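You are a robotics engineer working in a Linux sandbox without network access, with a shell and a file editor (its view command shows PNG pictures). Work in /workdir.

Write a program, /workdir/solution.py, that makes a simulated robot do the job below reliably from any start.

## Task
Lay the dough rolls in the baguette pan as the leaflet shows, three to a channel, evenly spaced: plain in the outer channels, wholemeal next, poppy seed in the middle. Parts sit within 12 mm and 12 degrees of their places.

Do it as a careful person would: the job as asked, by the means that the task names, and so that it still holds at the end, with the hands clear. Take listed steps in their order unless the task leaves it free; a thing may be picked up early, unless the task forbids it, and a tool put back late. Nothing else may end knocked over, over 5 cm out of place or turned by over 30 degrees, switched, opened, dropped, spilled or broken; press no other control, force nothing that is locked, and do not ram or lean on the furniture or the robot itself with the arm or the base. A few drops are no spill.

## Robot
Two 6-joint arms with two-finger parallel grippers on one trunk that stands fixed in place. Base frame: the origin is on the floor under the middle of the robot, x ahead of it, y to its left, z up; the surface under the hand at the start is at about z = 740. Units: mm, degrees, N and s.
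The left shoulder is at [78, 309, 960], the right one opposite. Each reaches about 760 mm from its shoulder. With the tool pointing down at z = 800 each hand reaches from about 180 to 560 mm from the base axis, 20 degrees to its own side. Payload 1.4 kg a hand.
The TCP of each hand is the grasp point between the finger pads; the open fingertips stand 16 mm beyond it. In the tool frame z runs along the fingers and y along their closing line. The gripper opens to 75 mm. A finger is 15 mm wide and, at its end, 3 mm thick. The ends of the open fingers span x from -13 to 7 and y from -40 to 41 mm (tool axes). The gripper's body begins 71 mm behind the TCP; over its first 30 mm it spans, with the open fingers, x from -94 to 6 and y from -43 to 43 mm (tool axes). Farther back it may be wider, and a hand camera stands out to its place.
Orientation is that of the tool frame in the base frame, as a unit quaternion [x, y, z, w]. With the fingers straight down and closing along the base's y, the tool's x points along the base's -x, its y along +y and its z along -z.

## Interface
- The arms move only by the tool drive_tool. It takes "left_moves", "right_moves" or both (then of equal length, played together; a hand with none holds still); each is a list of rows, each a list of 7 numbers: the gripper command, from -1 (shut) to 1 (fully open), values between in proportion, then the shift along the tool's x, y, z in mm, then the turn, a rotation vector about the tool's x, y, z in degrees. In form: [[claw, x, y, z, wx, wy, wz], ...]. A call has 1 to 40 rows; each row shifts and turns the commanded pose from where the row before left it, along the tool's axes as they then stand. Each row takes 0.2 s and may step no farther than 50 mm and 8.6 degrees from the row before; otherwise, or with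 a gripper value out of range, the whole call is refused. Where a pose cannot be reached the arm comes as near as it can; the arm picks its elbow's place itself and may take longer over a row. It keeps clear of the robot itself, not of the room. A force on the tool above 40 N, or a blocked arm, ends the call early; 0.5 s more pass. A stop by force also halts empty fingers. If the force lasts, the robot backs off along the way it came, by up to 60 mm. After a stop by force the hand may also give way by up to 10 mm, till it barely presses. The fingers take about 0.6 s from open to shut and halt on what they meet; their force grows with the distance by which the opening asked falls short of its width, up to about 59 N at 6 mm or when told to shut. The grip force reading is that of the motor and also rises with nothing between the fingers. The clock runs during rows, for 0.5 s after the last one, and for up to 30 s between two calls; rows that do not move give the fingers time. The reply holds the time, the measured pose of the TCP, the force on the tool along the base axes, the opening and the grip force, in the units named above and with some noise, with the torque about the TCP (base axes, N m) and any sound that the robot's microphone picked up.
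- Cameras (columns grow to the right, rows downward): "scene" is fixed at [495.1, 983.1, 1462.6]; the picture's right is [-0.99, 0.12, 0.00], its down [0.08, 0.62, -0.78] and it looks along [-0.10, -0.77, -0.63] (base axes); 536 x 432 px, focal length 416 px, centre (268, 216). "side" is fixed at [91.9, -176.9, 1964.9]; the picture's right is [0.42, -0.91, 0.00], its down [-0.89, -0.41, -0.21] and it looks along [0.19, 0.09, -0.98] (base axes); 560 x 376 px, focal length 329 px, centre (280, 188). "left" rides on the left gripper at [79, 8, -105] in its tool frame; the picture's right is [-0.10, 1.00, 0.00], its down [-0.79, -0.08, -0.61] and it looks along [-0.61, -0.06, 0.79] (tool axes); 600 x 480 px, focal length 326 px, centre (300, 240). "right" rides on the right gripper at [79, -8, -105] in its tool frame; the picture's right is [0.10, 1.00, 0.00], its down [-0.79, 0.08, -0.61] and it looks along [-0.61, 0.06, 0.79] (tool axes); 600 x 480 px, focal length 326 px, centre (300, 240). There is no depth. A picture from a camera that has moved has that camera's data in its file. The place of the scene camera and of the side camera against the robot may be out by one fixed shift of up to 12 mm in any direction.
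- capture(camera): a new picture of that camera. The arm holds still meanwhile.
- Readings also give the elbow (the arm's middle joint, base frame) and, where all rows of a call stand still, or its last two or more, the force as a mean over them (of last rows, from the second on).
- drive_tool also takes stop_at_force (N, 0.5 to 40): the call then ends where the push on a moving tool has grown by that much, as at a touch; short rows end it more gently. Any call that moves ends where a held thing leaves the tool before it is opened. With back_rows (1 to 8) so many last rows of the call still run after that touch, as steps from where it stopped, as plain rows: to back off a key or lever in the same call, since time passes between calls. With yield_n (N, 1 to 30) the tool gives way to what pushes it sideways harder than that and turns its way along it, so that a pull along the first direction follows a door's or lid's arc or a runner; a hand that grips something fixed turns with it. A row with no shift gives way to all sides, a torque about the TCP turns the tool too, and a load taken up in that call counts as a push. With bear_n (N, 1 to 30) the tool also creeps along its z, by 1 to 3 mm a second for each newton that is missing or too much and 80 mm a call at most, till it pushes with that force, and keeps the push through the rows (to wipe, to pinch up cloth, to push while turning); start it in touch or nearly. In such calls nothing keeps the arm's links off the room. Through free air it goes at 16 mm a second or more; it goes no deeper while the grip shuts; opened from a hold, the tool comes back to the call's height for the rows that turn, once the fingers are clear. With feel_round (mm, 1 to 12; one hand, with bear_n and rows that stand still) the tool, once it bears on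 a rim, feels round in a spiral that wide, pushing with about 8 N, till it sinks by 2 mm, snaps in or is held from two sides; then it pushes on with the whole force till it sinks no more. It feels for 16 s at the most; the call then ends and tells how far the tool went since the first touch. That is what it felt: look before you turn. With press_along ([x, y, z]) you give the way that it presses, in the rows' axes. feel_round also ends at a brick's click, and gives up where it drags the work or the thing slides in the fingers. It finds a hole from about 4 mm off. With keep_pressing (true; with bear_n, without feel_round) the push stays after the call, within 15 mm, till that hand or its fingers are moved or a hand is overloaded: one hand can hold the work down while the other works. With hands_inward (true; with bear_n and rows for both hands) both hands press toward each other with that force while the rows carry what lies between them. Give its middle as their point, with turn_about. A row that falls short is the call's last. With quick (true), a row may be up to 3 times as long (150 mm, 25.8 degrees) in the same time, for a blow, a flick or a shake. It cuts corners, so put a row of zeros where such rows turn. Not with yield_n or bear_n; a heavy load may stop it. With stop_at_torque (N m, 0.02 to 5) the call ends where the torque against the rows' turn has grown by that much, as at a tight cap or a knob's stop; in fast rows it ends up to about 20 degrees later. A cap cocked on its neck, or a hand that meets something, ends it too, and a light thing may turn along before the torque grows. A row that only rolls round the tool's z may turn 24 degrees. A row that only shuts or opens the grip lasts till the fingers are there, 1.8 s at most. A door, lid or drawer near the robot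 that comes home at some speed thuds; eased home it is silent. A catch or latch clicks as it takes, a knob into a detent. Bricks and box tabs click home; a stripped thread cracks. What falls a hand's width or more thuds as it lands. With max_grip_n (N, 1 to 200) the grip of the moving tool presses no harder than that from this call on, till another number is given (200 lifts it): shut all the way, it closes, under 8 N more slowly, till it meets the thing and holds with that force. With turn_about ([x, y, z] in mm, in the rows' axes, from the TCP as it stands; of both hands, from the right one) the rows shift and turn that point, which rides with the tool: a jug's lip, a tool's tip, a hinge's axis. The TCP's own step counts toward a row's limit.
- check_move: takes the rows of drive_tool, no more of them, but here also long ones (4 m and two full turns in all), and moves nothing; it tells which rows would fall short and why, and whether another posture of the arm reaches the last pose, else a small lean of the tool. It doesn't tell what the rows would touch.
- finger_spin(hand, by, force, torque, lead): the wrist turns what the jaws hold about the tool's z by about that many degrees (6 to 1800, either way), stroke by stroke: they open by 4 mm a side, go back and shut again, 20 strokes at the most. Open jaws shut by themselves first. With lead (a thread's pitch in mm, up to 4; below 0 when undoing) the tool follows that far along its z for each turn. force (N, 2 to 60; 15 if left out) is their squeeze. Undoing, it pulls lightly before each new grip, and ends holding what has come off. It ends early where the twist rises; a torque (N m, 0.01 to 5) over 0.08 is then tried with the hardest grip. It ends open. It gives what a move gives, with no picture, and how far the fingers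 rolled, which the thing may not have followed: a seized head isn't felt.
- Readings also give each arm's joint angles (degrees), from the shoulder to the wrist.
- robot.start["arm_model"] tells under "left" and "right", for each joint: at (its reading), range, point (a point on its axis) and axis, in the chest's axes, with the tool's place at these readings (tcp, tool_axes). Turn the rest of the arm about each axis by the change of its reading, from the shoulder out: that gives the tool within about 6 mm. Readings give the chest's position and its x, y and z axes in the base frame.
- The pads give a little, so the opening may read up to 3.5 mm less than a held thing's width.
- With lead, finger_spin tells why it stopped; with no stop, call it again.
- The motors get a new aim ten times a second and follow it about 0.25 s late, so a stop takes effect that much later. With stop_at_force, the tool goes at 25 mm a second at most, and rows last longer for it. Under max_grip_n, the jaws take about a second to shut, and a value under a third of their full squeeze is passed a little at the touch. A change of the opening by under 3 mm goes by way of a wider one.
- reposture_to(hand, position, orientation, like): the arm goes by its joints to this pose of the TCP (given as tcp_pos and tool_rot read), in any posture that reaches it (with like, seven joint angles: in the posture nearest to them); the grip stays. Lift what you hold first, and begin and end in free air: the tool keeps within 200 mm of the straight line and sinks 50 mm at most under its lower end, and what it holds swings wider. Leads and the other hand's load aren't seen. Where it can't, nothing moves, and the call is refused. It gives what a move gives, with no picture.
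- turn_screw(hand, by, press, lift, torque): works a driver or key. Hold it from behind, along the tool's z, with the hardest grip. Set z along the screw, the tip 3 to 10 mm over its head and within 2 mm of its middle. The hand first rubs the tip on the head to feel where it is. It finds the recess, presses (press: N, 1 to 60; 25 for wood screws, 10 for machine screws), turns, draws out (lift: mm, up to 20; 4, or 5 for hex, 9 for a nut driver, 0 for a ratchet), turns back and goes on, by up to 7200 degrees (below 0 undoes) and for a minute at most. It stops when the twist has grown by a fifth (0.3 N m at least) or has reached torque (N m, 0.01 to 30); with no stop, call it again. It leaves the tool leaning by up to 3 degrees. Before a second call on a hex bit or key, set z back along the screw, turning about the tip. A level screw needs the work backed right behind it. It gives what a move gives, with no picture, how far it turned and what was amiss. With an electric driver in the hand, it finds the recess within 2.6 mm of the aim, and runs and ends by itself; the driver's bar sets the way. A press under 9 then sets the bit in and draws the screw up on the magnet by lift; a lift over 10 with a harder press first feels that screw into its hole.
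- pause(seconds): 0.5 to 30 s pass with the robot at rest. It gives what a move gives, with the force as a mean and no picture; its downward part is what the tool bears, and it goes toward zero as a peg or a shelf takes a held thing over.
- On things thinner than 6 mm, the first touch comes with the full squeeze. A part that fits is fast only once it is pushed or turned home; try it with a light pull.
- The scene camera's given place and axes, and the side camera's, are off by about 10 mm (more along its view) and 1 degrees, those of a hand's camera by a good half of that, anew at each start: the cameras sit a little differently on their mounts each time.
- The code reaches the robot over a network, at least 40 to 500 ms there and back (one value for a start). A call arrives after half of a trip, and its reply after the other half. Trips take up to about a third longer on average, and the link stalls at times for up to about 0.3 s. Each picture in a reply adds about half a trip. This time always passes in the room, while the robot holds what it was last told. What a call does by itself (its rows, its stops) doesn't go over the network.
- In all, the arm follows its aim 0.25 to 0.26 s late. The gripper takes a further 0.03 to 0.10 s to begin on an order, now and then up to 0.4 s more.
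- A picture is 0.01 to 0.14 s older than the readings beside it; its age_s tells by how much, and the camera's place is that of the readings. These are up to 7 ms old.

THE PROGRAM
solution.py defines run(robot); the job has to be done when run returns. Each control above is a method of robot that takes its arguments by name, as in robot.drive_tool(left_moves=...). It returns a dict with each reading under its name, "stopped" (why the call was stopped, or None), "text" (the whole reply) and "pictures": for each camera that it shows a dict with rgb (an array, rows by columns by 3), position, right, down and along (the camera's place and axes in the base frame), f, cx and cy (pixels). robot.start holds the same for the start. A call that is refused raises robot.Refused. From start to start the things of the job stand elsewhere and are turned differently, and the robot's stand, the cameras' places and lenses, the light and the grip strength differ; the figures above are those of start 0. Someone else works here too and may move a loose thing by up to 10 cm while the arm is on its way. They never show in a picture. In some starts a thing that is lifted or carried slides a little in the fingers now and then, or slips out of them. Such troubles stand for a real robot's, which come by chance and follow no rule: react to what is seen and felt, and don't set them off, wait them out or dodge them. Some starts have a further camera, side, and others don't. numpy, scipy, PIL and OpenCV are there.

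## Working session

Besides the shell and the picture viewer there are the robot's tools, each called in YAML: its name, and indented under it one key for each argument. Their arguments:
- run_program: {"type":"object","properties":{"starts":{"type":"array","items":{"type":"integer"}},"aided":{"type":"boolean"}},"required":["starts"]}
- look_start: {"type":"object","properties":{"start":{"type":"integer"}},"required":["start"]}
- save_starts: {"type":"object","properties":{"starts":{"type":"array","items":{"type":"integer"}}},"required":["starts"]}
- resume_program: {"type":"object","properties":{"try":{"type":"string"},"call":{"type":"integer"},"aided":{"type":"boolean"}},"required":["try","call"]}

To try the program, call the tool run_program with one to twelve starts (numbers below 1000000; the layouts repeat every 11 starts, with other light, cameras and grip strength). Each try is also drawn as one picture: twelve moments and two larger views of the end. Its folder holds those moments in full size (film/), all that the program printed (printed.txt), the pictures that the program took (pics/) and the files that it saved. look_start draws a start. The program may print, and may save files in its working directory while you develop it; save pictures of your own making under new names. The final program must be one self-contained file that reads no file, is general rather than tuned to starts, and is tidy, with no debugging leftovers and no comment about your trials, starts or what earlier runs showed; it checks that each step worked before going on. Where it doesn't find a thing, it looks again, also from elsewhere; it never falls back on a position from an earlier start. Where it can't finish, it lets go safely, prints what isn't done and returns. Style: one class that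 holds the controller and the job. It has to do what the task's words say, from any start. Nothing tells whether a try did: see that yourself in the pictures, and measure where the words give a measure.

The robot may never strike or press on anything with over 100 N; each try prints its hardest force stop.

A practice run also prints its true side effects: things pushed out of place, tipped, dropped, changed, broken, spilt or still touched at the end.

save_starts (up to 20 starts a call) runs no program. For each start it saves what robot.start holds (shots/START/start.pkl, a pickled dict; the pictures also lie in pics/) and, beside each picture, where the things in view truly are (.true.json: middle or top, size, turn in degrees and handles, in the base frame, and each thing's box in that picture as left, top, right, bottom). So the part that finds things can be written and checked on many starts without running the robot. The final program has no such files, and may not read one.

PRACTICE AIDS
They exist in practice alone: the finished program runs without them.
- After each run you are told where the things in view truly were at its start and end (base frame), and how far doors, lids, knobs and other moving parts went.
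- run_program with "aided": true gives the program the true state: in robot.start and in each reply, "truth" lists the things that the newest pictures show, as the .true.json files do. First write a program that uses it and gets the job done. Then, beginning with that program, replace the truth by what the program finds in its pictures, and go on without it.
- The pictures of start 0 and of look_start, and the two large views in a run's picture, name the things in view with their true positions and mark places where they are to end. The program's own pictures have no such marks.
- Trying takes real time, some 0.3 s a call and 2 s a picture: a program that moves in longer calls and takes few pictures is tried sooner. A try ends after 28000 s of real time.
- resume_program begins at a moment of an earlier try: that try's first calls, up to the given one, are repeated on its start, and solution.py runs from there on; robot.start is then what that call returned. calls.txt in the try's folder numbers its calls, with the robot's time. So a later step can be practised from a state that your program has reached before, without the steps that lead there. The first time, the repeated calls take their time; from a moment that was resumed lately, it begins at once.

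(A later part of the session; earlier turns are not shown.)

```bash
cd /workdir && cat src/c2.py src/c3.py
```

```text
    # ---- Measuring outlines in a hand camera's picture.

    def view_from(self, hand, picture):
        arm, view = self.arms[hand], view_of(picture)
        view.hand, view.joints, view.gap = hand, read_joints(hand, self.reply), self.reply[hand + "_finger_gap"]
        view.blocks, view.measured = list(arm.blocks), []
        view.fingers = SimpleNamespace(kind="fingers", pieces=finger_pieces(view.gap), block=0)
        view.hand_mask = np.zeros(view.rgb.shape[:2], np.uint8)
        cover(view, np.linalg.inv(arm.mount), [gripper_body(view.gap), *view.fingers.pieces], view.hand_mask)
        grey = np.median(view.rgb[view.hand_mask > 0], axis=0) + 15
        view.rgb *= np.clip(grey.mean() / grey, 0.88, 1.12)
        view.hand_mask = cv2.dilate(view.hand_mask, np.ones((15, 15)))
        view.free = cv2.distanceTransform(np.pad(1 - view.hand_mask, 1), cv2.DIST_L2, 3)[1:-1, 1:-1]
        self.last_view = view
        return view

    def things(self):
        return [thing for thing in (self.pan, *self.boards, *self.rolls) if thing]

    def lying(self, but=None):
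        return without(self.rolls, [but] + [arm.held for arm in self.arms.values()])

    def sight(self, view, wanted):
        """For the things wanted, the visible stretches of their outlines and how they move with the estimate."""
        arm = self.arms[view.hand]
        nudges = np.r_[np.zeros((1, 24)), np.eye(24) * 1e-4].reshape(-1, 4, 6)
        errors = self.mean[view.blocks] + nudges
        from_tool = np.linalg.inv(arm.mount @ pose_from(errors[:, 3]))
        from_room = from_tool @ np.linalg.inv(forward(view.hand, view.joints + joint_errors(view.joints, errors)))
        view.eye = np.linalg.inv(from_room[0])
        hidden = np.zeros(view.rgb.shape[:2], np.uint8)
        cover(view, from_tool[0], [gripper_body(view.gap)], hidden)
        layers = {"fingers": 0, "platform": 2e3, "pan": 3e3, "board": 4e3}
        platform = SimpleNamespace(kind="platform", block=0)

        def distance(thing):
            return layers.get(thing.kind, 1 if thing is arm.held else
                              np.linalg.norm(self.mean[thing.block, :3] - view.eye[:3, 3]))

        things = sorted([view.fingers, platform, *without(self.things(), wanted), *without(wanted, [view.fingers])],
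                        key=distance)
        sights, last = [], max(map(distance, wanted))
        for thing in things:
            if distance(thing) > last or thing.kind in KINDS and distance(thing) > 650:
                continue
            if thing is platform:
                cover(view, from_room[0], [grid(PLATFORM[:, X], span(PLATFORM[1, Y]), PLATFORM[:, Z])], hidden)
                continue
            columns, poses = np.add.outer(6 * np.array(view.blocks), np.arange(6)).ravel(), from_tool
            if thing is not view.fingers:
                own = pose_from(self.mean[thing.block] + nudges[:7, 0])
                frames = from_tool if thing is arm.held else from_room
                poses = np.r_[frames @ own[0], frames[0] @ own[1:]]
                columns = np.r_[columns, 6 * thing.block + np.arange(6)]
            if without([thing], wanted):
                cover(view, poses[0], thing.pieces, hidden)
                continue
            points, pixels, normals, free = outline(view, poses[0], thing.pieces, hidden, 2.0 + (thing.kind in layers))
            free &= np.linalg.norm(carry(poses[0], points), axis=1) < (700 if thing.kind in layers else 560)
            if thing.kind in KINDS and thing is not arm.held and self.pan:
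                to_pan = np.linalg.inv(self.pose_of(self.pan))
                free &= ~behind_pan(carry(to_pan @ own[0], points), (to_pan @ view.eye)[:3, 3])
            if free.sum() < 4:
                continue
            across = (project(view, carry(poses, points[free])) * normals[free, 2]).sum(-1)
            effects = np.zeros((free.sum(), self.mean.size))
            effects[:, columns] = (across[1:] - across[0]).T / 1e-4
            sights.append(SimpleNamespace(thing=thing, points=points[free], pixels=pixels[free], normals=normals[free],
                                          effects=effects, share=free.mean(), range=np.linalg.norm(poses[0, :3, 3])))
        return sights

    def align(self, view, things, searches=()):
        """Updates the estimate by the outlines of things, after a wide search for each group in `searches`."""
        prior, root = self.mean.copy(), np.linalg.cholesky(self.cov)
        error, known = np.zeros(len(root)), np.eye(len(root))
        for group in searches:
            sights = self.sight(view, group) if group else []
            if not sights:
                continue
            doubt = np.linalg.inv(np.linalg.cholesky(known)).T
            effects = np.concatenate([s.effects for s in sights]) @ root
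            reach = int(np.clip(3.5 * np.sqrt(((effects @ doubt) ** 2).sum(1).mean()), 6, 70))
            scores = np.concatenate([edge_scores(view, s.thing.kind, s.pixels, s.normals, reach) for s in sights])
            error += doubt @ likeliest_shift(scores, effects @ doubt, self.rng)
            known += effects.T @ effects / len(effects) / 2.0 ** 2
            self.mean = prior + (root @ error).reshape(-1, 6)
        for spread in (4.0, 2.5, 2.0, 1.5) if searches else (2.5, 2.0, 1.5):
            sights = self.sight(view, things) if things else []
            if not sights:
                self.mean = prior
                return []
            for s in sights:
                scores = edge_scores(view, s.thing.kind, s.pixels, s.normals, int(2 * spread) + 4)
                s.misses, s.strengths = nearest_edges(scores, spread)
            effects = np.concatenate([s.effects for s in sights]) @ root
            misses = np.concatenate([s.misses for s in sights])
            trust = np.concatenate([np.clip(s.strengths - 0.3, 0, 1) / EDGE_NOISE[s.thing.kind] ** 2 for s in sights])
            aims, left = misses + effects @ error, misses
            for _ in range(3):
                weights = trust / (1 + (left / (spread / 2)) ** 2) ** 2
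                known = np.eye(len(root)) + effects.T @ (effects * weights[:, None])
                error = np.linalg.solve(known, effects.T @ (weights * aims))
                left = aims - effects @ error
            self.mean = prior + (root @ error).reshape(-1, 6)
        self.cov = root @ np.linalg.solve(known, root.T)
        self.cov = (self.cov + self.cov.T) / 2
        for s, part in zip(sights, np.split(left, np.cumsum([len(s.misses) for s in sights]))):
            s.misses = part
            s.found = (np.abs(part) < max(1.5, 300 / s.range)) & (s.strengths > 0.45)
        return sights

    def measure(self, view):
        """Aligns all that a view has not been used for yet, and checks that the rolls are where they were."""
        things = without([view.fingers, *self.things()], view.measured)
        alone = [thing for thing in things if thing is view.fingers or thing is self.arms[view.hand].held]
        searches = [] if view.measured else [[thing] for thing in alone] + [without(things, alone)]
        sights = self.align(view, things, searches)
        view.measured += things
        for sight in sights:
            if not without([sight.thing], self.lying()) and len(sight.found) >= 18 and sight.range < 450:
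                self.review(view, sight)
        return sights

    def fit_roll(self, view, roll):
        self.shift_onto_edges([view], roll, spreads([5, 5, 2.5], [4, 3.5, 0]), 20)
        return next(iter(self.align(view, [roll])), None)

    def review(self, view, sight):
        """Fits a roll anew if its outline was not found; doubts it if that fails, and drops it in a good view."""
        roll, found = sight.thing, sight.found.mean()
        if found < 0.75:
            mean, cov = self.mean.copy(), self.cov.copy()
            self.loosen(roll, spreads([8, 8, 3], [5, 4, 0]))
            anew = self.fit_roll(view, roll)
            if anew and anew.share > 0.55 and anew.found.mean() > max(0.8, found + 0.2):
                found = anew.found.mean()
            else:
                self.mean, self.cov = mean, cov
        kind = kind_seen(view, self.pose_of(roll))
        roll.doubted = found < (0.4 if kind == "poppy" else 0.55) or kind not in (None, roll.kind)
        if roll.doubted and sight.share > 0.75 and sight.range < 330:
            self.forget(roll)

    def discover(self, view):
        """Adds the rolls that a view shows and that are not known yet."""
        guesses = roll_guesses(view)[:5000]
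        for roll in self.lying():
            guesses = guesses[roll_gap(guesses, self.pose_of(roll)) > -20]
        for _ in range(12):
            if not len(guesses):
                break
            guess, kind = guesses[0], kind_seen(view, guesses[0])
            guesses = guesses[np.abs(guesses - guess)[:, :2].dot([60, 0, 0, 1]).max(1) > 9]
            if kind is None:
                continue
            roll = self.new_thing(kind, values_of(guess), spreads([50, 50, 6], [20, 5, 0.01]),
                                  tries=0, looks=0, belief=None, doubted=False)
            state = self.mean.copy(), self.cov.copy()
            sight = self.fit_roll(view, roll)
            if sight and whole_outline(sight) and kind_seen(view, self.pose_of(roll)) == kind and all(
                    roll_gap(self.pose_of(roll), self.pose_of(other)) > -20 for other in self.lying()):
                roll.doubted = sight.found.mean() < 0.85
                self.rolls.append(roll)
                view.measured.append(roll)
                guesses = guesses[roll_gap(guesses, self.pose_of(roll)) > -20]
            else:
                self.mean, self.cov = state
                self.forget(roll)

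    def in_pan(self, roll):
        return over_pan((np.linalg.inv(self.pose_of(self.pan)) @ self.pose_of(roll))[:3, 3])

    def judge_tilts(self, view, undisturbed=False):
        """Lets new rolls rest on what is under them, and weighs how each roll in a view is turned about its axis."""
        for roll in self.lying():
            if roll.belief is None:
                x, y, _, yaw, _, _ = self.mean[roll.block]
                z, pitch, even = resting(self.heights(self.lying(but=roll)), x, y, yaw)
                laid = undisturbed and even and z > TABLE + ROLL_FLAT + 3
                roll.belief = tilt_prior(0, 2 * DEG, 0.04 if laid else 0.7)
                self.constrain(roll, [Z, 4], [z + (not laid), pitch], [0.6, 0.6 * DEG] if laid else [3, 4 * DEG])
        on_flat = [roll for roll in self.lying() if not self.in_pan(roll)]
        for s in self.sight(view, on_flat) if on_flat else []:
            if s.share > 0.5 and s.range < 400 and not s.thing.doubted:
                s.thing.belief = s.thing.belief + tilt_evidence(view, s, self.mean[s.thing.block, 3:])
                self.mean[s.thing.block, 5] = TILTS[s.thing.belief.argmax()]

    def shift_onto_edges(self, views, thing, spread, reach):
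        """Moves one thing, by about this spread, to where its outline best fits all these views."""
        sights = [(view, s) for view in views for s in self.sight(view, [thing])]
        if sights:
            scores = np.concatenate([edge_scores(view, thing.kind, s.pixels, s.normals, reach) for view, s in sights])
            effects = np.concatenate([s.effects[:, 6 * thing.block:][:, :6] for _, s in sights])
            self.mean[thing.block] += spread * likeliest_shift(scores, effects * spread, self.rng)

    def find_outline(self, views, kind, start):
        """Finds the pan or a board near a pose."""
        thing = self.new_thing(kind, values_of(start), spreads([50, 50, 0.1], [10, 0.01, 0.01]))
        for scale, reach in ((1.0, 70), (0.25, 18), (0.08, 6)):
            self.shift_onto_edges(views, thing, spreads([25, 25, 0], [3, 0, 0]) * scale, reach)
        return thing

    def map_table(self, views):
        """Builds the picture of the table anew from views of both hands; False if they do not show the pan."""
        place = find_pan(views)
        if place is None:
            return False
        for thing in self.things():
            self.forget(thing)
        self.pan, self.boards, pans = None, [], []
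        for view in views:
            view.blocks[2] = self.new_block(np.zeros(6), ARM_SPREADS[2])
        for hand, side in SIDES.items():
            own, self.pan = [view for view in views if view.hand == hand], None
            for view in own:
                self.measure(view)
                self.discover(view)
            self.pan = self.find_outline(own, "pan", place)
            beside = shift(*np.array(BOARD_BESIDE_PAN) * [1, side])
            self.boards.append(self.find_outline(own, "board", self.pose_of(self.pan) @ beside))
            for view in own:
                self.measure(view)
            pans.append(self.pan)
        self.constrain(self.pan, [X, Y, 3], np.zeros(3), [0.3, 0.3, 0.03 * DEG], pans[0])
        self.forget(pans[0])
        for view in views:
            self.judge_tilts(view, undisturbed=True)
            self.free_blocks.append(view.blocks[2])
        return True

    # ---- Moving.

    def send(self, hand, rows):
        """Plays rows; False, with the aim set back to where the arm is, if they were cut short."""
        for first in range(0, len(rows), 40):
            self.reply = self.robot.drive_tool(**{hand + "_moves": rows[first:first + 40]}, max_grip_n=GRIP_FORCE)
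            if self.reply["stopped"] or "out of reach" in self.reply["text"]:
                self.arms[hand].aim = read_joints(hand, self.reply)
                return False
        return True

    def drive(self, hand, goals, stride=45.0, rest=2):
        """Moves through these readings of the joints, aiming each joint ahead by what its friction holds it back."""
        arm, now = self.arms[hand], read_joints(hand, self.reply)
        path, lead = [arm.aim], arm.aim - now
        for goal in goals:
            way, play = goal - now, JOINT_PLAY + LOADED_PLAY * np.abs(joint_loads(goal))
            goes_on = (lead * np.sign(way) > 0.6 * play) & (np.abs(lead) < 1.5 * play) & (np.abs(way).max() < 15 * DEG)
            stays = (np.abs(way) < 0.06 * DEG) & (np.abs(lead) < 1.5 * play)
            lead = np.where(goes_on | stays, lead, play * np.sign(way) * (0.8 + 0.2 * ramp(np.abs(way), 0, DEG)))
            path.append(np.clip(goal + lead, JOINT_LOW, JOINT_HIGH))
            now = goal
        claw, arm.aim = arm.gap / 37.5 - 1, path[-1]
        return self.send(hand, rows_along(hand, path, claw, stride) + [[claw, 0, 0, 0, 0, 0, 0]] * rest)

    def set_gap(self, hand, gap):
        self.arms[hand].gap = gap
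        self.send(hand, [[gap / 37.5 - 1, 0, 0, 0, 0, 0, 0]] * 2)
        return self.reply[hand + "_finger_gap"]

    def line(self, hand, pose, stride=20.0):
        """Moves the tool straight to a pose."""
        start = self.tool(hand)
        count = int(np.linalg.norm(pose[:3, 3] - start[:3, 3]) / 20) + 1
        goals = self.joints_for(hand, np.array([blend(start, pose, (i + 1) / count) for i in range(count)]))
        return joint_margin(goals).min() > 0 and self.drive(hand, goals, stride)

    def miss(self, hand, pose):
        return np.linalg.norm(self.tool(hand)[:3, 3] - pose[:3, 3])

    def ease_to(self, hand, pose):
        """Comes down to a pose along the fingers, making up for the arm's lag; whether it got there."""
        if not (self.line(hand, pose @ shift(z=-9), 14) and self.line(hand, pose, 8)):
            return False
        for _ in range(2):
            if 1.2 < self.miss(hand, pose) < 6:
                self.line(hand, pose, 8)
        return self.miss(hand, pose) < 5

    def back_off(self, hand):
        """Draws the hand back along its fingers, or straight up where that is out of reach."""
        tool = self.tool(hand)
        for pose in (tool @ shift(z=-HOVER), shift(z=HOVER) @ tool, tool @ shift(z=-HOVER / 2)):
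            if joint_margin(self.joints_for(hand, pose)) > 0:
                return self.line(hand, pose)
        return False

    def obstacles(self, but=None):
        return cv2.dilate(self.heights(self.lying(but)), np.ones((3, 3)))

    def room(self, hand, joints, points, heights):
        """The room that the hand has at these readings, both truly and as the robot's own guard sees it."""
        guarded = off_platform(carry(forward(hand, joints), points[points[:, 3] >= 0, :3])).min(-1) - GUARD_MARGIN
        return np.minimum(room_above(heights, self.tool(hand, joints), points), guarded)

    def hand_points(self, hand):
        arm = self.arms[hand]
        points = gripper_points(max(arm.gap, self.reply[hand + "_finger_gap"]))
        if arm.held:
            skin = carry(self.pose_of(arm.held), roll_skin(span(78, 9))[:, ::8].reshape(-1, 3))
            points = np.r_[points, np.c_[skin, np.full(len(skin), -0.1)]]
        return points

    def travel(self, hand, goal):
        """Goes to a posture by the lowest way that is clear of everything, with the other arm parked."""
        for other in without(SIDES, [hand]):
            self.park(other)
        return self.swing_to(hand, goal)

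    def park(self, hand):
        goal = PARK * [SIDES[hand], 1, 1, 1, 1, 1]
        if np.abs(read_joints(hand, self.reply) - goal).max() > 8 * DEG:
            self.swing_to(hand, goal)

    def swing_to(self, hand, goal):
        now, stride = read_joints(hand, self.reply), 35 if self.arms[hand].held else 48
        if joint_margin(goal) < 0:
            return False
        if self.pan is None:
            return self.drive(hand, [goal], stride)
        heights = cv2.dilate(self.heights(self.lying()), np.ones((9, 9)))
        points, best = self.hand_points(hand), (-np.inf, None)
        wanted = min(18, self.room(hand, np.array([now, goal]), points, heights).min() - 1)
        middle = inverse(hand, station(hand, 10, 330, 1010, 8, 0))
        ways = [[]] + [[end + share * (middle - end) * [0, 1, 1, 1, 1, 0] for end in (now, goal)]
                       for share in (0.2, 0.4, 0.7, 1.0)]
        for way in ways + [[middle], [ways[-1][0], middle, ways[-1][1]]]:
            path = [now, *way, goal]
            joints = np.concatenate([np.linspace(a, b, 14) for a, b in zip(path, path[1:])])
            room = self.room(hand, joints, points, heights).min()
            best = max(best, (room, path[1:]), key=lambda option: option[0])
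            if room >= wanted:
                break
        return self.drive(hand, best[1], stride, rest=3)
```

```bash
cd /workdir && cat src/c4.py src/c5.py
```

```text
    # ---- Looking.

    def snap(self, hand):
        return self.view_from(hand, self.robot.capture(camera=hand)["pictures"][hand])

    def survey(self):
        """Looks over the table with both hands and maps it; once more, from farther round, if that fails."""
        for turn in (0, -18, 18):
            views = []
            for hand in SIDES:
                for swing, *rest, gap in STATIONS:
                    self.arms[hand].gap = gap
                    self.travel(hand, inverse(hand, station(hand, swing + turn, *rest)))
                    views.append(self.snap(hand))
            if self.map_table(views):
                self.unseen = np.where(np.abs(SPOTS[:, Y]) > PAN_HALF[Y] - 40, 1.0, 0.2)
                for view in views:
                    self.tick_off(view)
                return True
        return False

    def look(self, hand, search=False):
        """Takes a picture and brings everything in line with it; rolls that have moved are looked for anew."""
        view, before = self.snap(hand), [(roll, self.pose_of(roll)) for roll in self.lying()]
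        self.drift(hand, view.joints)
        view.sights = self.measure(view)
        gone = [(roll, pose) for roll, pose in before if without([roll], self.rolls)]
        for _, pose in gone:
            self.expect_near(pose[:3, 3])
        if gone or search:
            self.discover(view)
            self.tick_off(view)
        for new in (roll for roll in self.rolls if roll.belief is None):
            for old, pose in gone:
                step = np.linalg.inv(pose) @ self.pose_of(new)
                if new.kind == old.kind and np.linalg.norm(step[:3, 3]) < 25:
                    new.tries, new.looks = old.tries, old.looks
        self.judge_tilts(view)
        return view

    def spots(self):
        return carry(self.pose_of(self.pan), SPOTS)

    def expect_near(self, point):
        self.unseen = np.maximum(self.unseen, 0.1) + 5 * np.exp(
            -0.5 * (np.linalg.norm((self.spots() - point)[:, :2], axis=1) / 90) ** 2)

    def tick_off(self, view):
        self.unseen *= 1 - 0.85 * sight_quality(view, view.eye, self.spots(), 70)

    def look_from_best(self, merit_of, hands=SIDES, search=False):
        """Looks from the posture whose camera pose has the highest merit; False if none has any."""
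        heights, options = cv2.dilate(self.heights(self.lying()), np.ones((15, 15))), []
        for hand in hands:
            arm, now = self.arms[hand], read_joints(hand, self.reply)
            joints = postures(self.rng)
            merits = merit_of(arm.open_view, self.tool(hand, joints) @ arm.mount)
            merits = merits / (1 + 0.1 * np.abs(joints - now).max(1))
            order = np.argsort(-merits)[:300]
            order = order[self.room(hand, joints[order], gripper_points(75), heights) > 22]
            options += [(merits[i], hand, joints[i]) for i in order[:1] if merits[i] > 0]
        if options:
            _, hand, joints = max(options, key=lambda option: option[0])
            self.arms[hand].gap = 75.0
            self.travel(hand, joints)
            self.look(hand, search)
        return bool(options)

    def all_known(self):
        return all(sum(roll.kind == kind for roll in self.rolls) >= len(PLACES_ALONG) * RECIPE.count(kind)
                   for kind in KINDS)

    def seek_rolls(self):
        """Looks where a roll is likeliest to have been overlooked."""
        likely = np.argsort(-self.unseen * self.rng.uniform(0.5, 1, len(SPOTS)))[:200]
        points, weights = self.spots()[likely], self.unseen[likely]
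        self.look_from_best(lambda view, eyes: sight_quality(view, eyes, points, 70) @ weights, search=True)

    def study(self, roll):
        """Looks closely at a roll: from above if it is in doubt, else from where its likely tilts differ most."""
        pose, weights = self.level_pose(roll), chances(roll.belief)
        widths = breadth(TILTS[:, None] - TILTS)
        telling = np.sqrt((widths - (widths @ weights)[:, None]) ** 2 @ weights)

        def merit_of(view, eyes):
            x, y, z = carry(np.linalg.inv(pose), eyes[:, :3, 3]).T
            quality = sight_quality(view, eyes, carry(pose, grid(span(72, 5), [0], [0])), 22)
            distance = np.maximum(np.sqrt(x ** 2 + y ** 2 + z ** 2), 170)
            if roll.doubted:
                return quality.min(-1) * z / distance ** 2
            return (quality.min(-1) > 0.1) * np.interp(np.arctan2(-y, z), TILTS, telling) * np.hypot(y, z) / distance ** 2

        roll.looks += 1
        self.look_from_best(merit_of, [self.nearer_hand(pose)])

    def nearer_hand(self, pose):
        return "left" if pose[Y, 3] > 0 else "right"

    # ---- Planning.

    def places(self):
        """The places in the pan, in the leaflet's order: channel by channel, from the far side."""
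        pan = self.pose_of(self.pan)
        return [SimpleNamespace(number=number, channel=channel, along=along, kind=RECIPE[channel],
                                pose=pan @ shift((2 - channel) * CHANNEL, along, PAN_FLOOR + ROLL_FLAT) @ spin(Z, np.pi / 2))
                for number, (channel, along) in enumerate(product(range(len(RECIPE)), PLACES_ALONG))]

    def sits_in(self, roll, place):
        along, across, up, yaw, pitch, _ = values_of(np.linalg.inv(place.pose) @ self.level_pose(roll))
        slack = 1.0 if roll.tries < 3 else 1.35
        return (roll.kind == place.kind and np.linalg.norm([along, across, up]) < 8 * slack
                and np.hypot(wrapped(yaw, np.pi), pitch) < 8 * slack * DEG
                and chance_near(roll.belief, 0, 12.5 * DEG) > 0.5)

    def still_to_do(self):
        """The rolls that are not in a place, and the places without their roll."""
        rolls, places = self.lying(), []
        for place in self.places():
            there = [roll for roll in rolls if self.sits_in(roll, place)][:1]
            rolls = without(rolls, there)
            places += [] if there else [place]
        return rolls, places

    def grips_on(self, hand, roll, heights):
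        """The ways to take hold of a roll that the arm can reach: tool poses in the roll's level frame, with costs."""
        along, pitch, lean, flip = grid([0, -12, 12, -24, 24, -36, 36, -46, 46, -56, 56], span(48, 13) * DEG,
                                        span(56, 29) * DEG, [0, np.pi]).T
        level, gaps = self.level_pose(roll), 2 * ROLL_WIDE * girth(along)
        poses = shift(along) @ spin(X, lean) @ pointing_down(flip, 0, pitch) @ shift(z=DEPTH - FINGERTIP)
        tips = gripper_points(0)[:24]
        tips = tips[:, :3] + np.sign(np.arange(24) // 2 % 2 - 0.5)[:, None] * -gaps[:, None, None] / 2 * [0, 1, 0]
        tips = carry(level @ poses, tips)
        lack = np.maximum(height_at(heights, tips) + 0.5 - tips[..., Z], 0).max(1)
        shallower = lack / np.maximum(-(level @ poses)[:, Z, Z], 0.1)
        poses = poses @ shift(z=-shallower)
        joints = self.joints_for(hand, level @ poses)
        costs = (slant_cost(level @ poses) + strain_cost(joints) + (along / 24) ** 2 + (shallower / 2.5) ** 2
                 + self.rng.uniform(0, 1.5 * roll.tries + 0.01, len(along)))
        keep = np.isfinite(costs) & (shallower < DEPTH + 1)
        return SimpleNamespace(poses=poses[keep], costs=costs[keep], gaps=gaps[keep], depths=DEPTH - shallower[keep])

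    def way_in(self, hand, poses, gap, heights):
        """The room that the hand has, at least, as it comes down along its fingers to each pose."""
        joints = self.joints_for(hand, poses[:, None] @ shift(z=[0, -12, -30, -HOVER]))
        reachable = joint_margin(joints).min(1) > DEG
        return np.where(reachable, self.room(hand, np.nan_to_num(joints), gripper_points(gap), heights).min(1), -np.inf)

    def best_release(self, hand, holds, gap, targets, costs, heights):
        """The cheapest way to let go of a roll, held in one of these ways, at one of these targets."""
        hold, target = np.nonzero(np.isfinite(costs))
        poses = targets[target] @ holds[hold]
        costs = costs[hold, target] + slant_cost(poses)
        order = np.argsort(costs)[:6000]
        costs[order] += strain_cost(self.joints_for(hand, poses[order]))
        order = order[np.argsort(costs[order])]
        best, tips = None, gripper_points(gap + OPENING)[:24]
        for chunk in np.array_split(order, np.arange(50, 900, 50))[:-1]:
            chunk = chunk[costs[chunk] < (best.cost if best else np.inf)]
            if not len(chunk):
                break
            drops = np.maximum(1.5 - room_above(heights, poses[chunk], tips), 2.5)
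            room = self.way_in(hand, shift(z=drops) @ poses[chunk], gap + OPENING, heights)
            totals = np.where((room > -0.5) & (drops < 14), costs[chunk] + (drops / 5) ** 2, np.inf)
            i = totals.argmin()
            if totals[i] < (best.cost if best else np.inf):
                best = SimpleNamespace(cost=totals[i], hold=hold[chunk[i]], target=target[chunk[i]],
                                       pose=shift(z=drops[i]) @ poses[chunk[i]])
        return best

    def targets_for(self, hand, roll, place, holds):
        """Poses for a roll in a place, or on this hand's board if there is none, and their costs for each hold."""
        if place:
            flip, tilt = grid([0, np.pi], np.array([0, 3, -3, 6, -6]) * DEG).T
            targets = place.pose @ spin(Z, flip) @ spin(X, tilt)
            facing = -(targets @ holds[:, None])[..., Y, X] * (np.sign(place.along) or SIDES[hand])
            return targets, (tilt / DEG / 2) ** 2 + 2 * (facing < 0)
        board = self.pose_of(self.boards[list(SIDES).index(hand)])
        x, yaw = grid(span(BOARD_HALF[X] - 45, 27), np.arange(12) * np.pi / 6).T
        spots = board @ shift(x, 0, BOARD_TOP + ROLL_HIGH - 1.5) @ spin(Z, yaw)
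        free = np.min([roll_gap(spots, self.pose_of(other)) for other in self.lying(but=roll)] + [x * 0 + 70], axis=0)
        fits = (free > 16) & (np.abs(x) + ROLL_HALF * np.abs(np.cos(yaw)) < BOARD_HALF[X] - 30)
        costs = np.where(fits, ((70 - free) / 20) ** 2 + ((spots[:, X, 3] - 400) / 70) ** 2 + np.sin(yaw) ** 2, np.inf)
        best, tilts = np.argsort(costs)[:14], TILTS[::2]
        targets = (spots[best, None] @ spin(X, tilts)).reshape(-1, 4, 4)
        costs = costs[best, None] + righting_cost(roll.belief, tilts - TILTS[roll.belief.argmax()])
        return targets, np.tile(costs.ravel(), (len(holds), 1))

    def plan(self, hand, roll, place):
        """The cheapest way for a hand to take a roll to a place, or to the board if there is none."""
        heights, level, tilt = self.obstacles(but=roll), self.level_pose(roll), self.mean[roll.block, 5]
        grips = self.grips_on(hand, roll, heights)
        holds = spin(X, -tilt) @ grips.poses
        if place:
            firm = (grips.depths > 3) & (np.abs(grips.poses[:, X, 3]) < 45)
            outlook = np.where(firm & (np.abs(holds[:, Z, Y]) < 0.62), slant_cost(holds), np.inf)
        else:
            turns = span(96, 25) * DEG
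            outlook = (slant_cost(spin(X, turns)[:, None] @ grips.poses) + righting_cost(roll.belief, turns)[:, None]).min(0)
        order, best = np.argsort(grips.costs + outlook)[:1500], None
        for chunk in np.array_split(order, np.arange(40, len(order), 40)):
            chunk = chunk[grips.costs[chunk] + outlook[chunk] < (best.cost - 1 if best else np.inf)]
            if not len(chunk):
                break
            for spare, extra in ((19, 0), (11, 2)):
                gap, poses = np.median(grips.gaps[chunk]) + spare, grips.poses[chunk]
                # A leaning hand comes with its lower finger close to the roll, so that it stays off the ground.
                lean = (level @ poses)[:, Z, Y]
                offsets = np.sign(lean) * ramp(np.abs(lean), 0.25, 0.5) * ((gap - grips.gaps[chunk]) / 2 - 3)
                clear = self.way_in(hand, level @ poses @ shift(y=offsets, z=-4 * np.abs(lean)), gap, heights) > -0.5
                if not clear.any():
                    continue
                targets, costs = self.targets_for(hand, roll, place, holds[chunk[clear]])
                release = self.best_release(hand, holds[chunk[clear]], 34, targets,
                                            costs + grips.costs[chunk[clear], None] + extra, heights)
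                if release and (not best or release.cost < best.cost):
                    best = SimpleNamespace(hand=hand, roll=roll, place=place, cost=release.cost, gap=gap,
                                           grip=poses[clear][release.hold], offset=offsets[clear][release.hold],
                                           depth=grips.depths[chunk[clear]][release.hold])
                if clear.all():
                    break
        return best

    def tilt_known(self, roll):
        return chance_near(roll.belief, TILTS[roll.belief.argmax()], 9 * DEG) > 0.93

    def ready(self, roll):
        """Whether a roll is known to lie near enough to upright to go straight into the pan."""
        return self.tilt_known(roll) and abs(self.mean[roll.block, 5]) < 20 * DEG

    def pairings(self, rolls, places):
        """Which roll goes to which place: each hand on its own side, awkward rolls last, far ones first."""
        costs = np.full((len(rolls), len(places)), 1e6)
        for i, roll in enumerate(rolls):
            start = self.pose_of(roll)
            shoulder = SHOULDER * [1, SIDES[self.nearer_hand(start)], 1]
            haste = start[X, 3] / 500 - 3 * (not self.ready(roll) or start[X, 3] > 690) - roll.tries / 2
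            for j, place in enumerate(places):
                stretch = max(np.linalg.norm((place.pose[:3, 3] - shoulder)[:2]) - 500, 0)
                if roll.kind == place.kind:
                    costs[i, j] = (((place.pose - start)[Y, 3] / 100) ** 2 + (stretch / 60) ** 2
                                   + (haste + 40) * place.channel - 50 * (roll_gap(start, place.pose) < -10))
        pairs = [(rolls[i], places[j]) for i, j in zip(*linear_sum_assignment(costs)) if costs[i, j] < 1e6]
        return sorted(pairs, key=lambda pair: pair[1].number)

    def step_for(self, roll, place):
        """The next step in getting a roll to a place: a plan, a roll to study, or None."""
        hand = self.nearer_hand(self.pose_of(roll))
        for other in self.lying(but=roll):
            if roll_gap(place.pose, self.pose_of(other)) < 0:
                return self.plan(self.nearer_hand(self.pose_of(other)), other, None) if other.tries < MOST_TRIES else None
        if not self.tilt_known(roll) and not self.in_pan(roll) and roll.looks < MOST_LOOKS:
            return SimpleNamespace(roll=roll, hand=None)
        plans = [self.plan(hand, roll, place)] if self.ready(roll) else [None]
        if not plans[0] or plans[0].cost > 22:
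            plans.append(self.plan(hand, roll, None))
            if plans[1] and self.ready(roll) and roll.tries:
                plans[1].cost += 25
        return min(filter(None, plans), key=lambda plan: plan.cost, default=None)

    def next_step(self):
        """The next thing to do for the rolls that are known, or None."""
        for roll in self.rolls:
            if roll.doubted and roll.looks < MOST_LOOKS:
                return SimpleNamespace(roll=roll, hand=None)
        rolls, places = self.still_to_do()
        pairs = self.pairings([roll for roll in rolls if roll.tries < MOST_TRIES and not roll.doubted], places)
        return next(filter(None, (self.step_for(*pair) for pair in pairs)), None)
```

```bash
cd /workdir && cat src/c6.py src/dev.py; cat tr.py sm.py replay.py
```

```text
    # ---- Handling rolls.

    def holds(self, hand):
        return 16 < self.reply[hand + "_finger_gap"] < 42

    def pick(self, plan):
        """Takes hold of a roll and lifts it; False, with the hand open and clear, if that did not work."""
        hand, roll, arm = plan.hand, plan.roll, self.arms[plan.hand]
        arm.gap = plan.gap

        def beside(back):
            return self.level_pose(roll) @ plan.grip @ shift(y=plan.offset, z=-back)

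        if not self.travel(hand, self.joints_for(hand, beside(HOVER))):
            return self.withdraw(hand)
        self.look(hand)
        if without([roll], self.rolls):
            return False
        arrived = self.line(hand, beside(32))
        self.look(hand)
        if without([roll], self.rolls) or not arrived or not self.ease_to(hand, beside(0)):
            return self.withdraw(hand)
        arm.gap = 0.0
        if abs(plan.offset) > 1:
            self.line(hand, shift(z=-1.5) @ self.level_pose(roll) @ plan.grip, 3)
        self.set_gap(hand, 0.0)
        if not self.holds(hand):
            self.set_gap(hand, plan.gap)
            return self.withdraw(hand, roll)
        x, _, z, yaw, pitch, tilt = values_of(np.linalg.inv(self.tool(hand)) @ self.pose_of(roll))
        self.set_block(roll.block, [x, 0, z, np.round(yaw / np.pi) * np.pi, pitch, tilt],
                       spreads([2, 0.5, 2], [2, 4, 0.01]))
        arm.held, arm.first_gap = roll, self.reply[hand + "_finger_gap"]
        self.back_off(hand)
        return self.check_hold(hand)

    def withdraw(self, hand, touched=None):
        self.back_off(hand)
        if touched:
            self.loosen(touched, spreads([3, 3, 1], [3, 1, 0]))
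        self.look(hand)
        return False

    def loosen(self, thing, spread):
        index = np.arange(6) + 6 * thing.block
        self.cov[index, index] += spread ** 2

    def check_hold(self, hand):
        """Measures how the roll lies in the fingers; False if it has slipped out."""
        arm = self.arms[hand]
        roll = arm.held
        if self.holds(hand):
            self.loosen(roll, spreads([5, 0.2, 2], [0.5, 6, 0]))
            self.look(hand)
            self.feel_tilt(hand)
            return True
        arm.held = None
        self.forget(roll)
        self.expect_near(self.tool(hand)[:3, 3])
        self.set_gap(hand, 75.0)
        self.look(hand, search=True)
        return False

    def feel_tilt(self, hand):
        """Doubts the held roll's tilt if the fingers have closed farther than they should on it."""
        arm, gap = self.arms[hand], self.reply[hand + "_finger_gap"]
        roll, hold = arm.held, np.linalg.inv(self.pose_of(arm.held))
        square = abs(hold[X, 3]) < 16 and abs(hold[Z, Y]) < 0.13
        if square and arm.first_gap < UPRIGHT_GAP and self.tilt_known(roll):
            roll.belief = roll.belief - 12 * (np.abs(wrapped(TILTS - TILTS[roll.belief.argmax()], np.pi)) < 9 * DEG)
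            roll.belief = np.maximum(roll.belief, roll.belief.max() - 3)
        elif gap < max(arm.first_gap - 1.2, UPRIGHT_GAP * square) and self.tilt_known(roll):
            roll.belief = tilt_prior(TILTS[roll.belief.argmax()], 9 * DEG, 0.02)

    def release_plan(self, hand, place):
        roll = self.arms[hand].held
        holds = np.linalg.inv(self.pose_of(roll))[None]
        for goal in (place, None) if place and self.tilt_known(roll) else (None,):
            targets, costs = self.targets_for(hand, roll, goal and self.places()[goal.number], holds)
            release = self.best_release(hand, holds, self.reply[hand + "_finger_gap"], targets, costs, self.obstacles())
            if release:
                release.place = goal
                return release
        return None

    def put(self, hand, place):
        """Lays the held roll in its place, or on the board if there is none or it is out of reach."""
        arm = self.arms[hand]
        roll, release = arm.held, self.release_plan(hand, place)
        for _ in range(5):
            if release is None:
                break
            if self.miss(hand, release.pose @ shift(z=-40)) > 45:
                self.travel(hand, self.joints_for(hand, release.pose @ shift(z=-HOVER)))
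            arrived = self.holds(hand) and self.line(hand, release.pose @ shift(z=-40))
            if not self.check_hold(hand):
                return
            last, release = release, self.release_plan(hand, release.place)
            if arrived and release and np.abs(step_between(last.pose, release.pose)).max() < 12:
                if self.ease_to(hand, release.pose) or not self.holds(hand):
                    break
                self.expect_near(release.pose[:3, 3])
                release = self.release_plan(hand, None)
            self.back_off(hand)
        if not self.holds(hand):
            self.back_off(hand)
            self.check_hold(hand)
            return
        values = values_of(self.tool(hand) @ self.pose_of(roll))
        self.set_gap(hand, self.reply[hand + "_finger_gap"] + OPENING)
        arm.held, roll.looks = None, 0
        roll.belief = settled(roll.belief, values[5] - TILTS[roll.belief.argmax()])
        z, pitch, _ = resting(self.heights(self.lying(but=roll)), *values[[X, Y, 3]])
        self.set_block(roll.block, [*values[:2], z, values[3], pitch, TILTS[roll.belief.argmax()]],
                       spreads([3, 3, 1], [3, 1.5, 0.01]))
        self.back_off(hand)
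        self.look(hand)

    # ---- The job.

    def inspect(self):
        """Looks at every place in the pan once more."""
        points = np.array([place.pose[:3, 3] for place in self.places()])
        left = np.ones(len(points))
        for _ in range(7):
            if left.max() < 0.5:
                break
            self.look_from_best(lambda view, eyes: sight_quality(view, eyes, points, 65) @ left)
            left *= 1 - sight_quality(self.last_view, self.last_view.eye, points, 55)

    def fill_pan(self):
        inspected, searches, patience = False, 0, 8
        for _ in range(MOST_STEPS):
            missing = not self.all_known() and searches < MOST_SEARCHES
            step = None if missing and patience else self.next_step()
            if step and step.hand:
                known, inspected = len(self.rolls), False
                step.roll.tries += 1
                if self.pick(step):
                    self.put(step.hand, step.place)
                patience = 5 * (len(self.rolls) < known)
            elif step:
                self.study(step.roll)
            elif missing:
                searches, patience = searches + 1, max(patience - 1, 0)
                self.seek_rolls()
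            elif not inspected:
                self.inspect()
                inspected = True
            else:
                break

    def run(self):
        try:
            if self.survey():
                self.fill_pan()
        finally:
            for hand in SIDES:
                self.park(hand)
        places = self.still_to_do()[1] if self.pan else None
        if places is None:
            print("Not done: the pan was not found.")
        elif places:
            print("Not done: no roll lies right in", ", ".join(
                f"channel {place.channel + 1} at {place.along:.0f} mm" for place in places))
        else:
            print("All rolls lie in their places.")


def run(robot):
    Baker(robot).run()


# ======== development harness
import pickle as _pickle, time as _time, traceback as _tb
np.set_printoptions(precision=1, suppress=True, linewidth=200)
TRACE = []; LIMIT = [220]
class Enough(BaseException): pass
class Logged:
    def __init__(self, robot):
        self._r = robot; self.Refused = robot.Refused; self.start = robot.start; self.log = [('start', {}, robot.start)]
        self.truth = robot.start.get('truth', []); self.pics = 0
    def __getattr__(self, name):
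        def call(**kw):
            try: r = getattr(self._r, name)(**kw)
            except self.Refused as e:
                self.log.append((name, kw, {'refused': str(e)})); TRACE.append(f'   REFUSED {name} {e}'); raise
            self.log.append((name, kw, {**r, 'pictures': {c: {**p, 'rgb': None} for c, p in r.get('pictures', {}).items()}}))
            if self.pics > LIMIT[0]: raise Enough()
            if name == 'capture': self.truth = r.get('truth', []); self.pics += 1
            if r.get('stopped') or 'out of reach' in r['text']:
                TRACE.append(f"   STOP call {len(self.log)-1} {r['stopped']} " + ' '.join(l for l in r['text'].split('\n') if 'reach' in l)[:200])
            elif 'sound' in r['text'] or 'heard' in r['text']:
                TRACE.append('   SOUND ' + ' '.join(l for l in r['text'].split('\n') if 'sound' in l or 'heard' in l)[:100])
            return r
        return call
def _axis(t): return np.array(t['centre'], float) - [0, 0, 1.7 * np.cos(t['tilt'] * DEG)]
def _vs(B, roll):
    arm = [h for h, a in B.arms.items() if a.held is roll]
    pose = (B.tool(arm[0]) if arm else np.eye(4)) @ B.pose_of(roll); m = values_of(pose)
    tilt = '' if roll.belief is None else f' t{m[5]/DEG:.0f}({chance_near(roll.belief, TILTS[roll.belief.argmax()], 9*DEG):.2f})'
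    s = f'{roll.kind[:2]}{m[:3].round()} y{m[3]/DEG:.0f} p{m[4]/DEG:.0f}{tilt}'
    T = [t for t in B.robot.truth if 'roll' in t['name']]
    if T:
        t = min(T, key=lambda t: np.linalg.norm(_axis(t) - m[:3]))
        s += f" |err{m[:3]-_axis(t)} y{wrapped(m[3]-t['yaw']*DEG, np.pi)/DEG:.0f} T{t['tilt']}"
    return s
def _say(B, text): TRACE.append(f"{B.reply['time']:6.1f} c{len(B.robot.log)-1} p{B.robot.pics} {text}")
def _wrap(name, before=None, after=None):
    f = getattr(Baker, name, None)
    if f is None: return
    def g(self, *a, **k):
        if before: before(self, *a, **k)
        t0 = _time.process_time(); r = f(self, *a, **k); self.took = _time.process_time() - t0
        if after: after(self, r, *a, **k)
        return r
    setattr(Baker, name, g)
def _map(B, r, *a):
    if not r: return _say(B, 'map failed')
    p = [t for t in B.robot.start.get('truth', []) if 'pan' in t['name']]
    _say(B, f'map pan {B.mean[B.pan.block,:2]} y{B.mean[B.pan.block,3]/DEG:.1f} true {p[0]["centre"] if p else ""} rolls {len(B.rolls)}')
def _tool(B, hand):
    t = B.tool(hand); return f'{t[:3,3]} lean{np.arcsin(t[Z,Y])/DEG:.0f} pitch{np.arcsin(t[Z,X])/DEG:.0f}'
def _step(B, s, *a):
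    if not s: _say(B, f'no step ({B.took:.0f}s); rolls {len(B.rolls)} todo {[p.number for p in B.still_to_do()[1]]}')
    elif not s.hand: _say(B, f'STUDY {_vs(B, s.roll)} ({B.took:.0f}s)')
    else:
        g = B.level_pose(s.roll) @ s.grip
        _say(B, f"PLAN {s.hand} {_vs(B, s.roll)} -> {s.place.number if s.place else 'board'} try{s.roll.tries} cost{s.cost:.1f} s{s.grip[X,3]:.0f} lean{np.arcsin(g[Z,Y])/DEG:.0f} pitch{np.arcsin(g[Z,X])/DEG:.0f} depth{s.depth:.1f} gap{s.gap:.0f} ({B.took:.0f}s)")
def _look(B, view, hand, *a, **k):
    S = getattr(view, 'sights', []); near = min(B.rolls, key=lambda r: -1 if r is B.arms[hand].held else 1e9 if any(r is x.held for x in B.arms.values()) else np.linalg.norm(B.mean[r.block,:3] - B.tool(hand)[:3,3]), default=None)
    f = ' '.join(f'{s.thing.kind[:2]}{s.found.mean()*100:.0f}' + ('?' if getattr(s.thing, 'doubted', 0) else '') + ('*' if s.thing is near else '') for s in S)
    _say(B, f"  look {hand[0]} n{len(B.rolls)} [{f}] {_vs(B, near) if near else ''}")
def _forget(B, t):
    if any(t is r for r in B.rolls) and B.pan: _say(B, f'  forget {_vs(B, t)}')
_wrap('map_table', after=_map); _wrap('next_step', after=_step); _wrap('look', after=_look); _wrap('forget', before=_forget)
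_wrap('ease_to', after=lambda B, r, hand, pose, *a, **k: _say(B, f"  ease {r} miss{B.tool(hand)[:3,3]-pose[:3,3]} {_tool(B, hand)} F{np.array(B.reply[hand+'_force'])}"))
_wrap('set_gap', after=lambda B, r, hand, gap: _say(B, f"  gap {gap:.0f} -> {r}"))
_wrap('pick', after=lambda B, r, plan: _say(B, f"  pick {r} gap {B.reply[plan.hand+'_finger_gap']}"))
_wrap('seek_rolls', before=lambda B: _say(B, 'seek'))
_wrap('inspect', before=lambda B: _say(B, 'inspect'))
def run(robot):
    L = Logged(robot); B = Baker(L); run.B = B
    try: B.run()
    except Enough: print('picture limit')
    except Exception: TRACE.append(_tb.format_exc()); print(_tb.format_exc()[-900:])
    if type(robot).__name__ != 'Replay':
        _pickle.dump(L.log, open('log.pkl', 'wb')); open('trace.txt', 'w').write('\n'.join(TRACE) + '\n')
import pickle,sys,numpy as np
def split(t):
    H=t['foot_top_z'][1]-t['foot_top_z'][0]; T=np.radians(t['tilt'])
    ps=np.radians(np.arange(0,min(t['tilt'],60)+.01,.1)); r=np.arccos(np.clip(np.cos(T)/np.cos(ps),-1,1))
    h=160*np.sin(ps)+np.cos(ps)*(34*np.abs(np.sin(r))+30*np.abs(np.cos(r))); i=np.abs(h-H).argmin()
    return f'p{np.degrees(ps[i]):.1f} r{np.degrees(r[i]):.0f}'
if __name__=='__main__':
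  L=pickle.load(open(f'runs/{sys.argv[1]}/log.pkl','rb'))
  for rng in sys.argv[2:]:
    a,b=map(int,rng.split('-'))
    for i in range(a,b+1):
        n,k,r=L[i]
        if n!='drive_tool' or 'time' not in r: continue
        h='left' if 'left_moves' in k else 'right'; p=np.array(r[h+'_tcp_pos'])
        t=min((t for t in r['truth'] if 'roll' in t['name']),key=lambda t:np.linalg.norm(t['centre']-p))
        print(i,r['time'],h[0],len(k[h+'_moves']),p,'gap',r[h+'_finger_gap'],r[h+'_gripper_force'],'F',r.get(h+'_mean force',r[h+'_force']),'|',t['name'][:2],t['centre'],t['yaw'],'T',t['tilt'],split(t))
"""sm.py RUN... : outcome of runs"""
import pickle,sys,glob,re,numpy as np
def final(run):
    L=pickle.load(open(run+'/log.pkl','rb')); last={}
    return L
for run in sorted(sum((glob.glob(f'runs/{a}*') for a in sys.argv[1:]),[])):
    T=open(run+'/trace.txt').read().split('\n'); print('==',run,T[-2][:18])
    out=[]
    for i,l in enumerate(T):
        l=re.sub(r'\s+',' ',l)
        if re.search('PLAN',l) and (re.search('board|try[1-9]',l) or float(re.search(r'cost([\d.]+)',l)[1])>9) or re.search('STOP|SOUND|REFUSED|forget|ease False|pick False|no step|Error|map ',l): out.append(l[:190].replace('the commanded pose is now the measured one',''))
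        elif 'STUDY' in l: out.append(l[:110])
    print('\n'.join(out)); print('seeks',sum(' seek' in l for l in T))
import os,pickle,sys
os.environ['OMP_NUM_THREADS']=os.environ['OPENBLAS_NUM_THREADS']='1'
import cv2
def files(run):
    import glob
    L=pickle.load(open(run+'/log.pkl','rb')); F=sorted((f for f in glob.glob(run+'/pics/*.png') if '/000_' not in f),key=lambda f:int(f.split('/')[-1].split('_')[0]))
    return dict(zip([i for i,l in enumerate(L) if l[0]=='capture'],F))
class Done(BaseException): pass
class Replay:
    replay=True
    class Refused(Exception): pass
    def __init__(s,run,upto=None):
        s.L=pickle.load(open(run+'/log.pkl','rb')); s.start=s.L[0][2]; s.i=0; s.files=files(run); s.upto=upto or len(s.L)-1
    def __getattr__(s,name):
        def call(**kw):
            if s.i>=s.upto: raise Done()
            s.i+=1; n,k,r=s.L[s.i]
            if n!=name: print('diverged at',s.i); raise Done()
            if 'refused' in r: raise s.Refused(r['refused'])
            for c,p in r.get('pictures',{}).items(): p['rgb']=cv2.imread(s.files[s.i])[...,::-1].copy()
            return r
        return call
def replay(run,upto=None,code=None):
    """Replays a run up to a call with its own code; returns the namespace."""
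    G={}; src=open(code or run+'/solution.py').read()
    exec(compile(src,'sol','exec'),G); G['Baker'].run=lambda B:(B.survey() and B.fill_pan())
    try: G['run'](Replay(run,upto))
    except Done: pass
    return G
```

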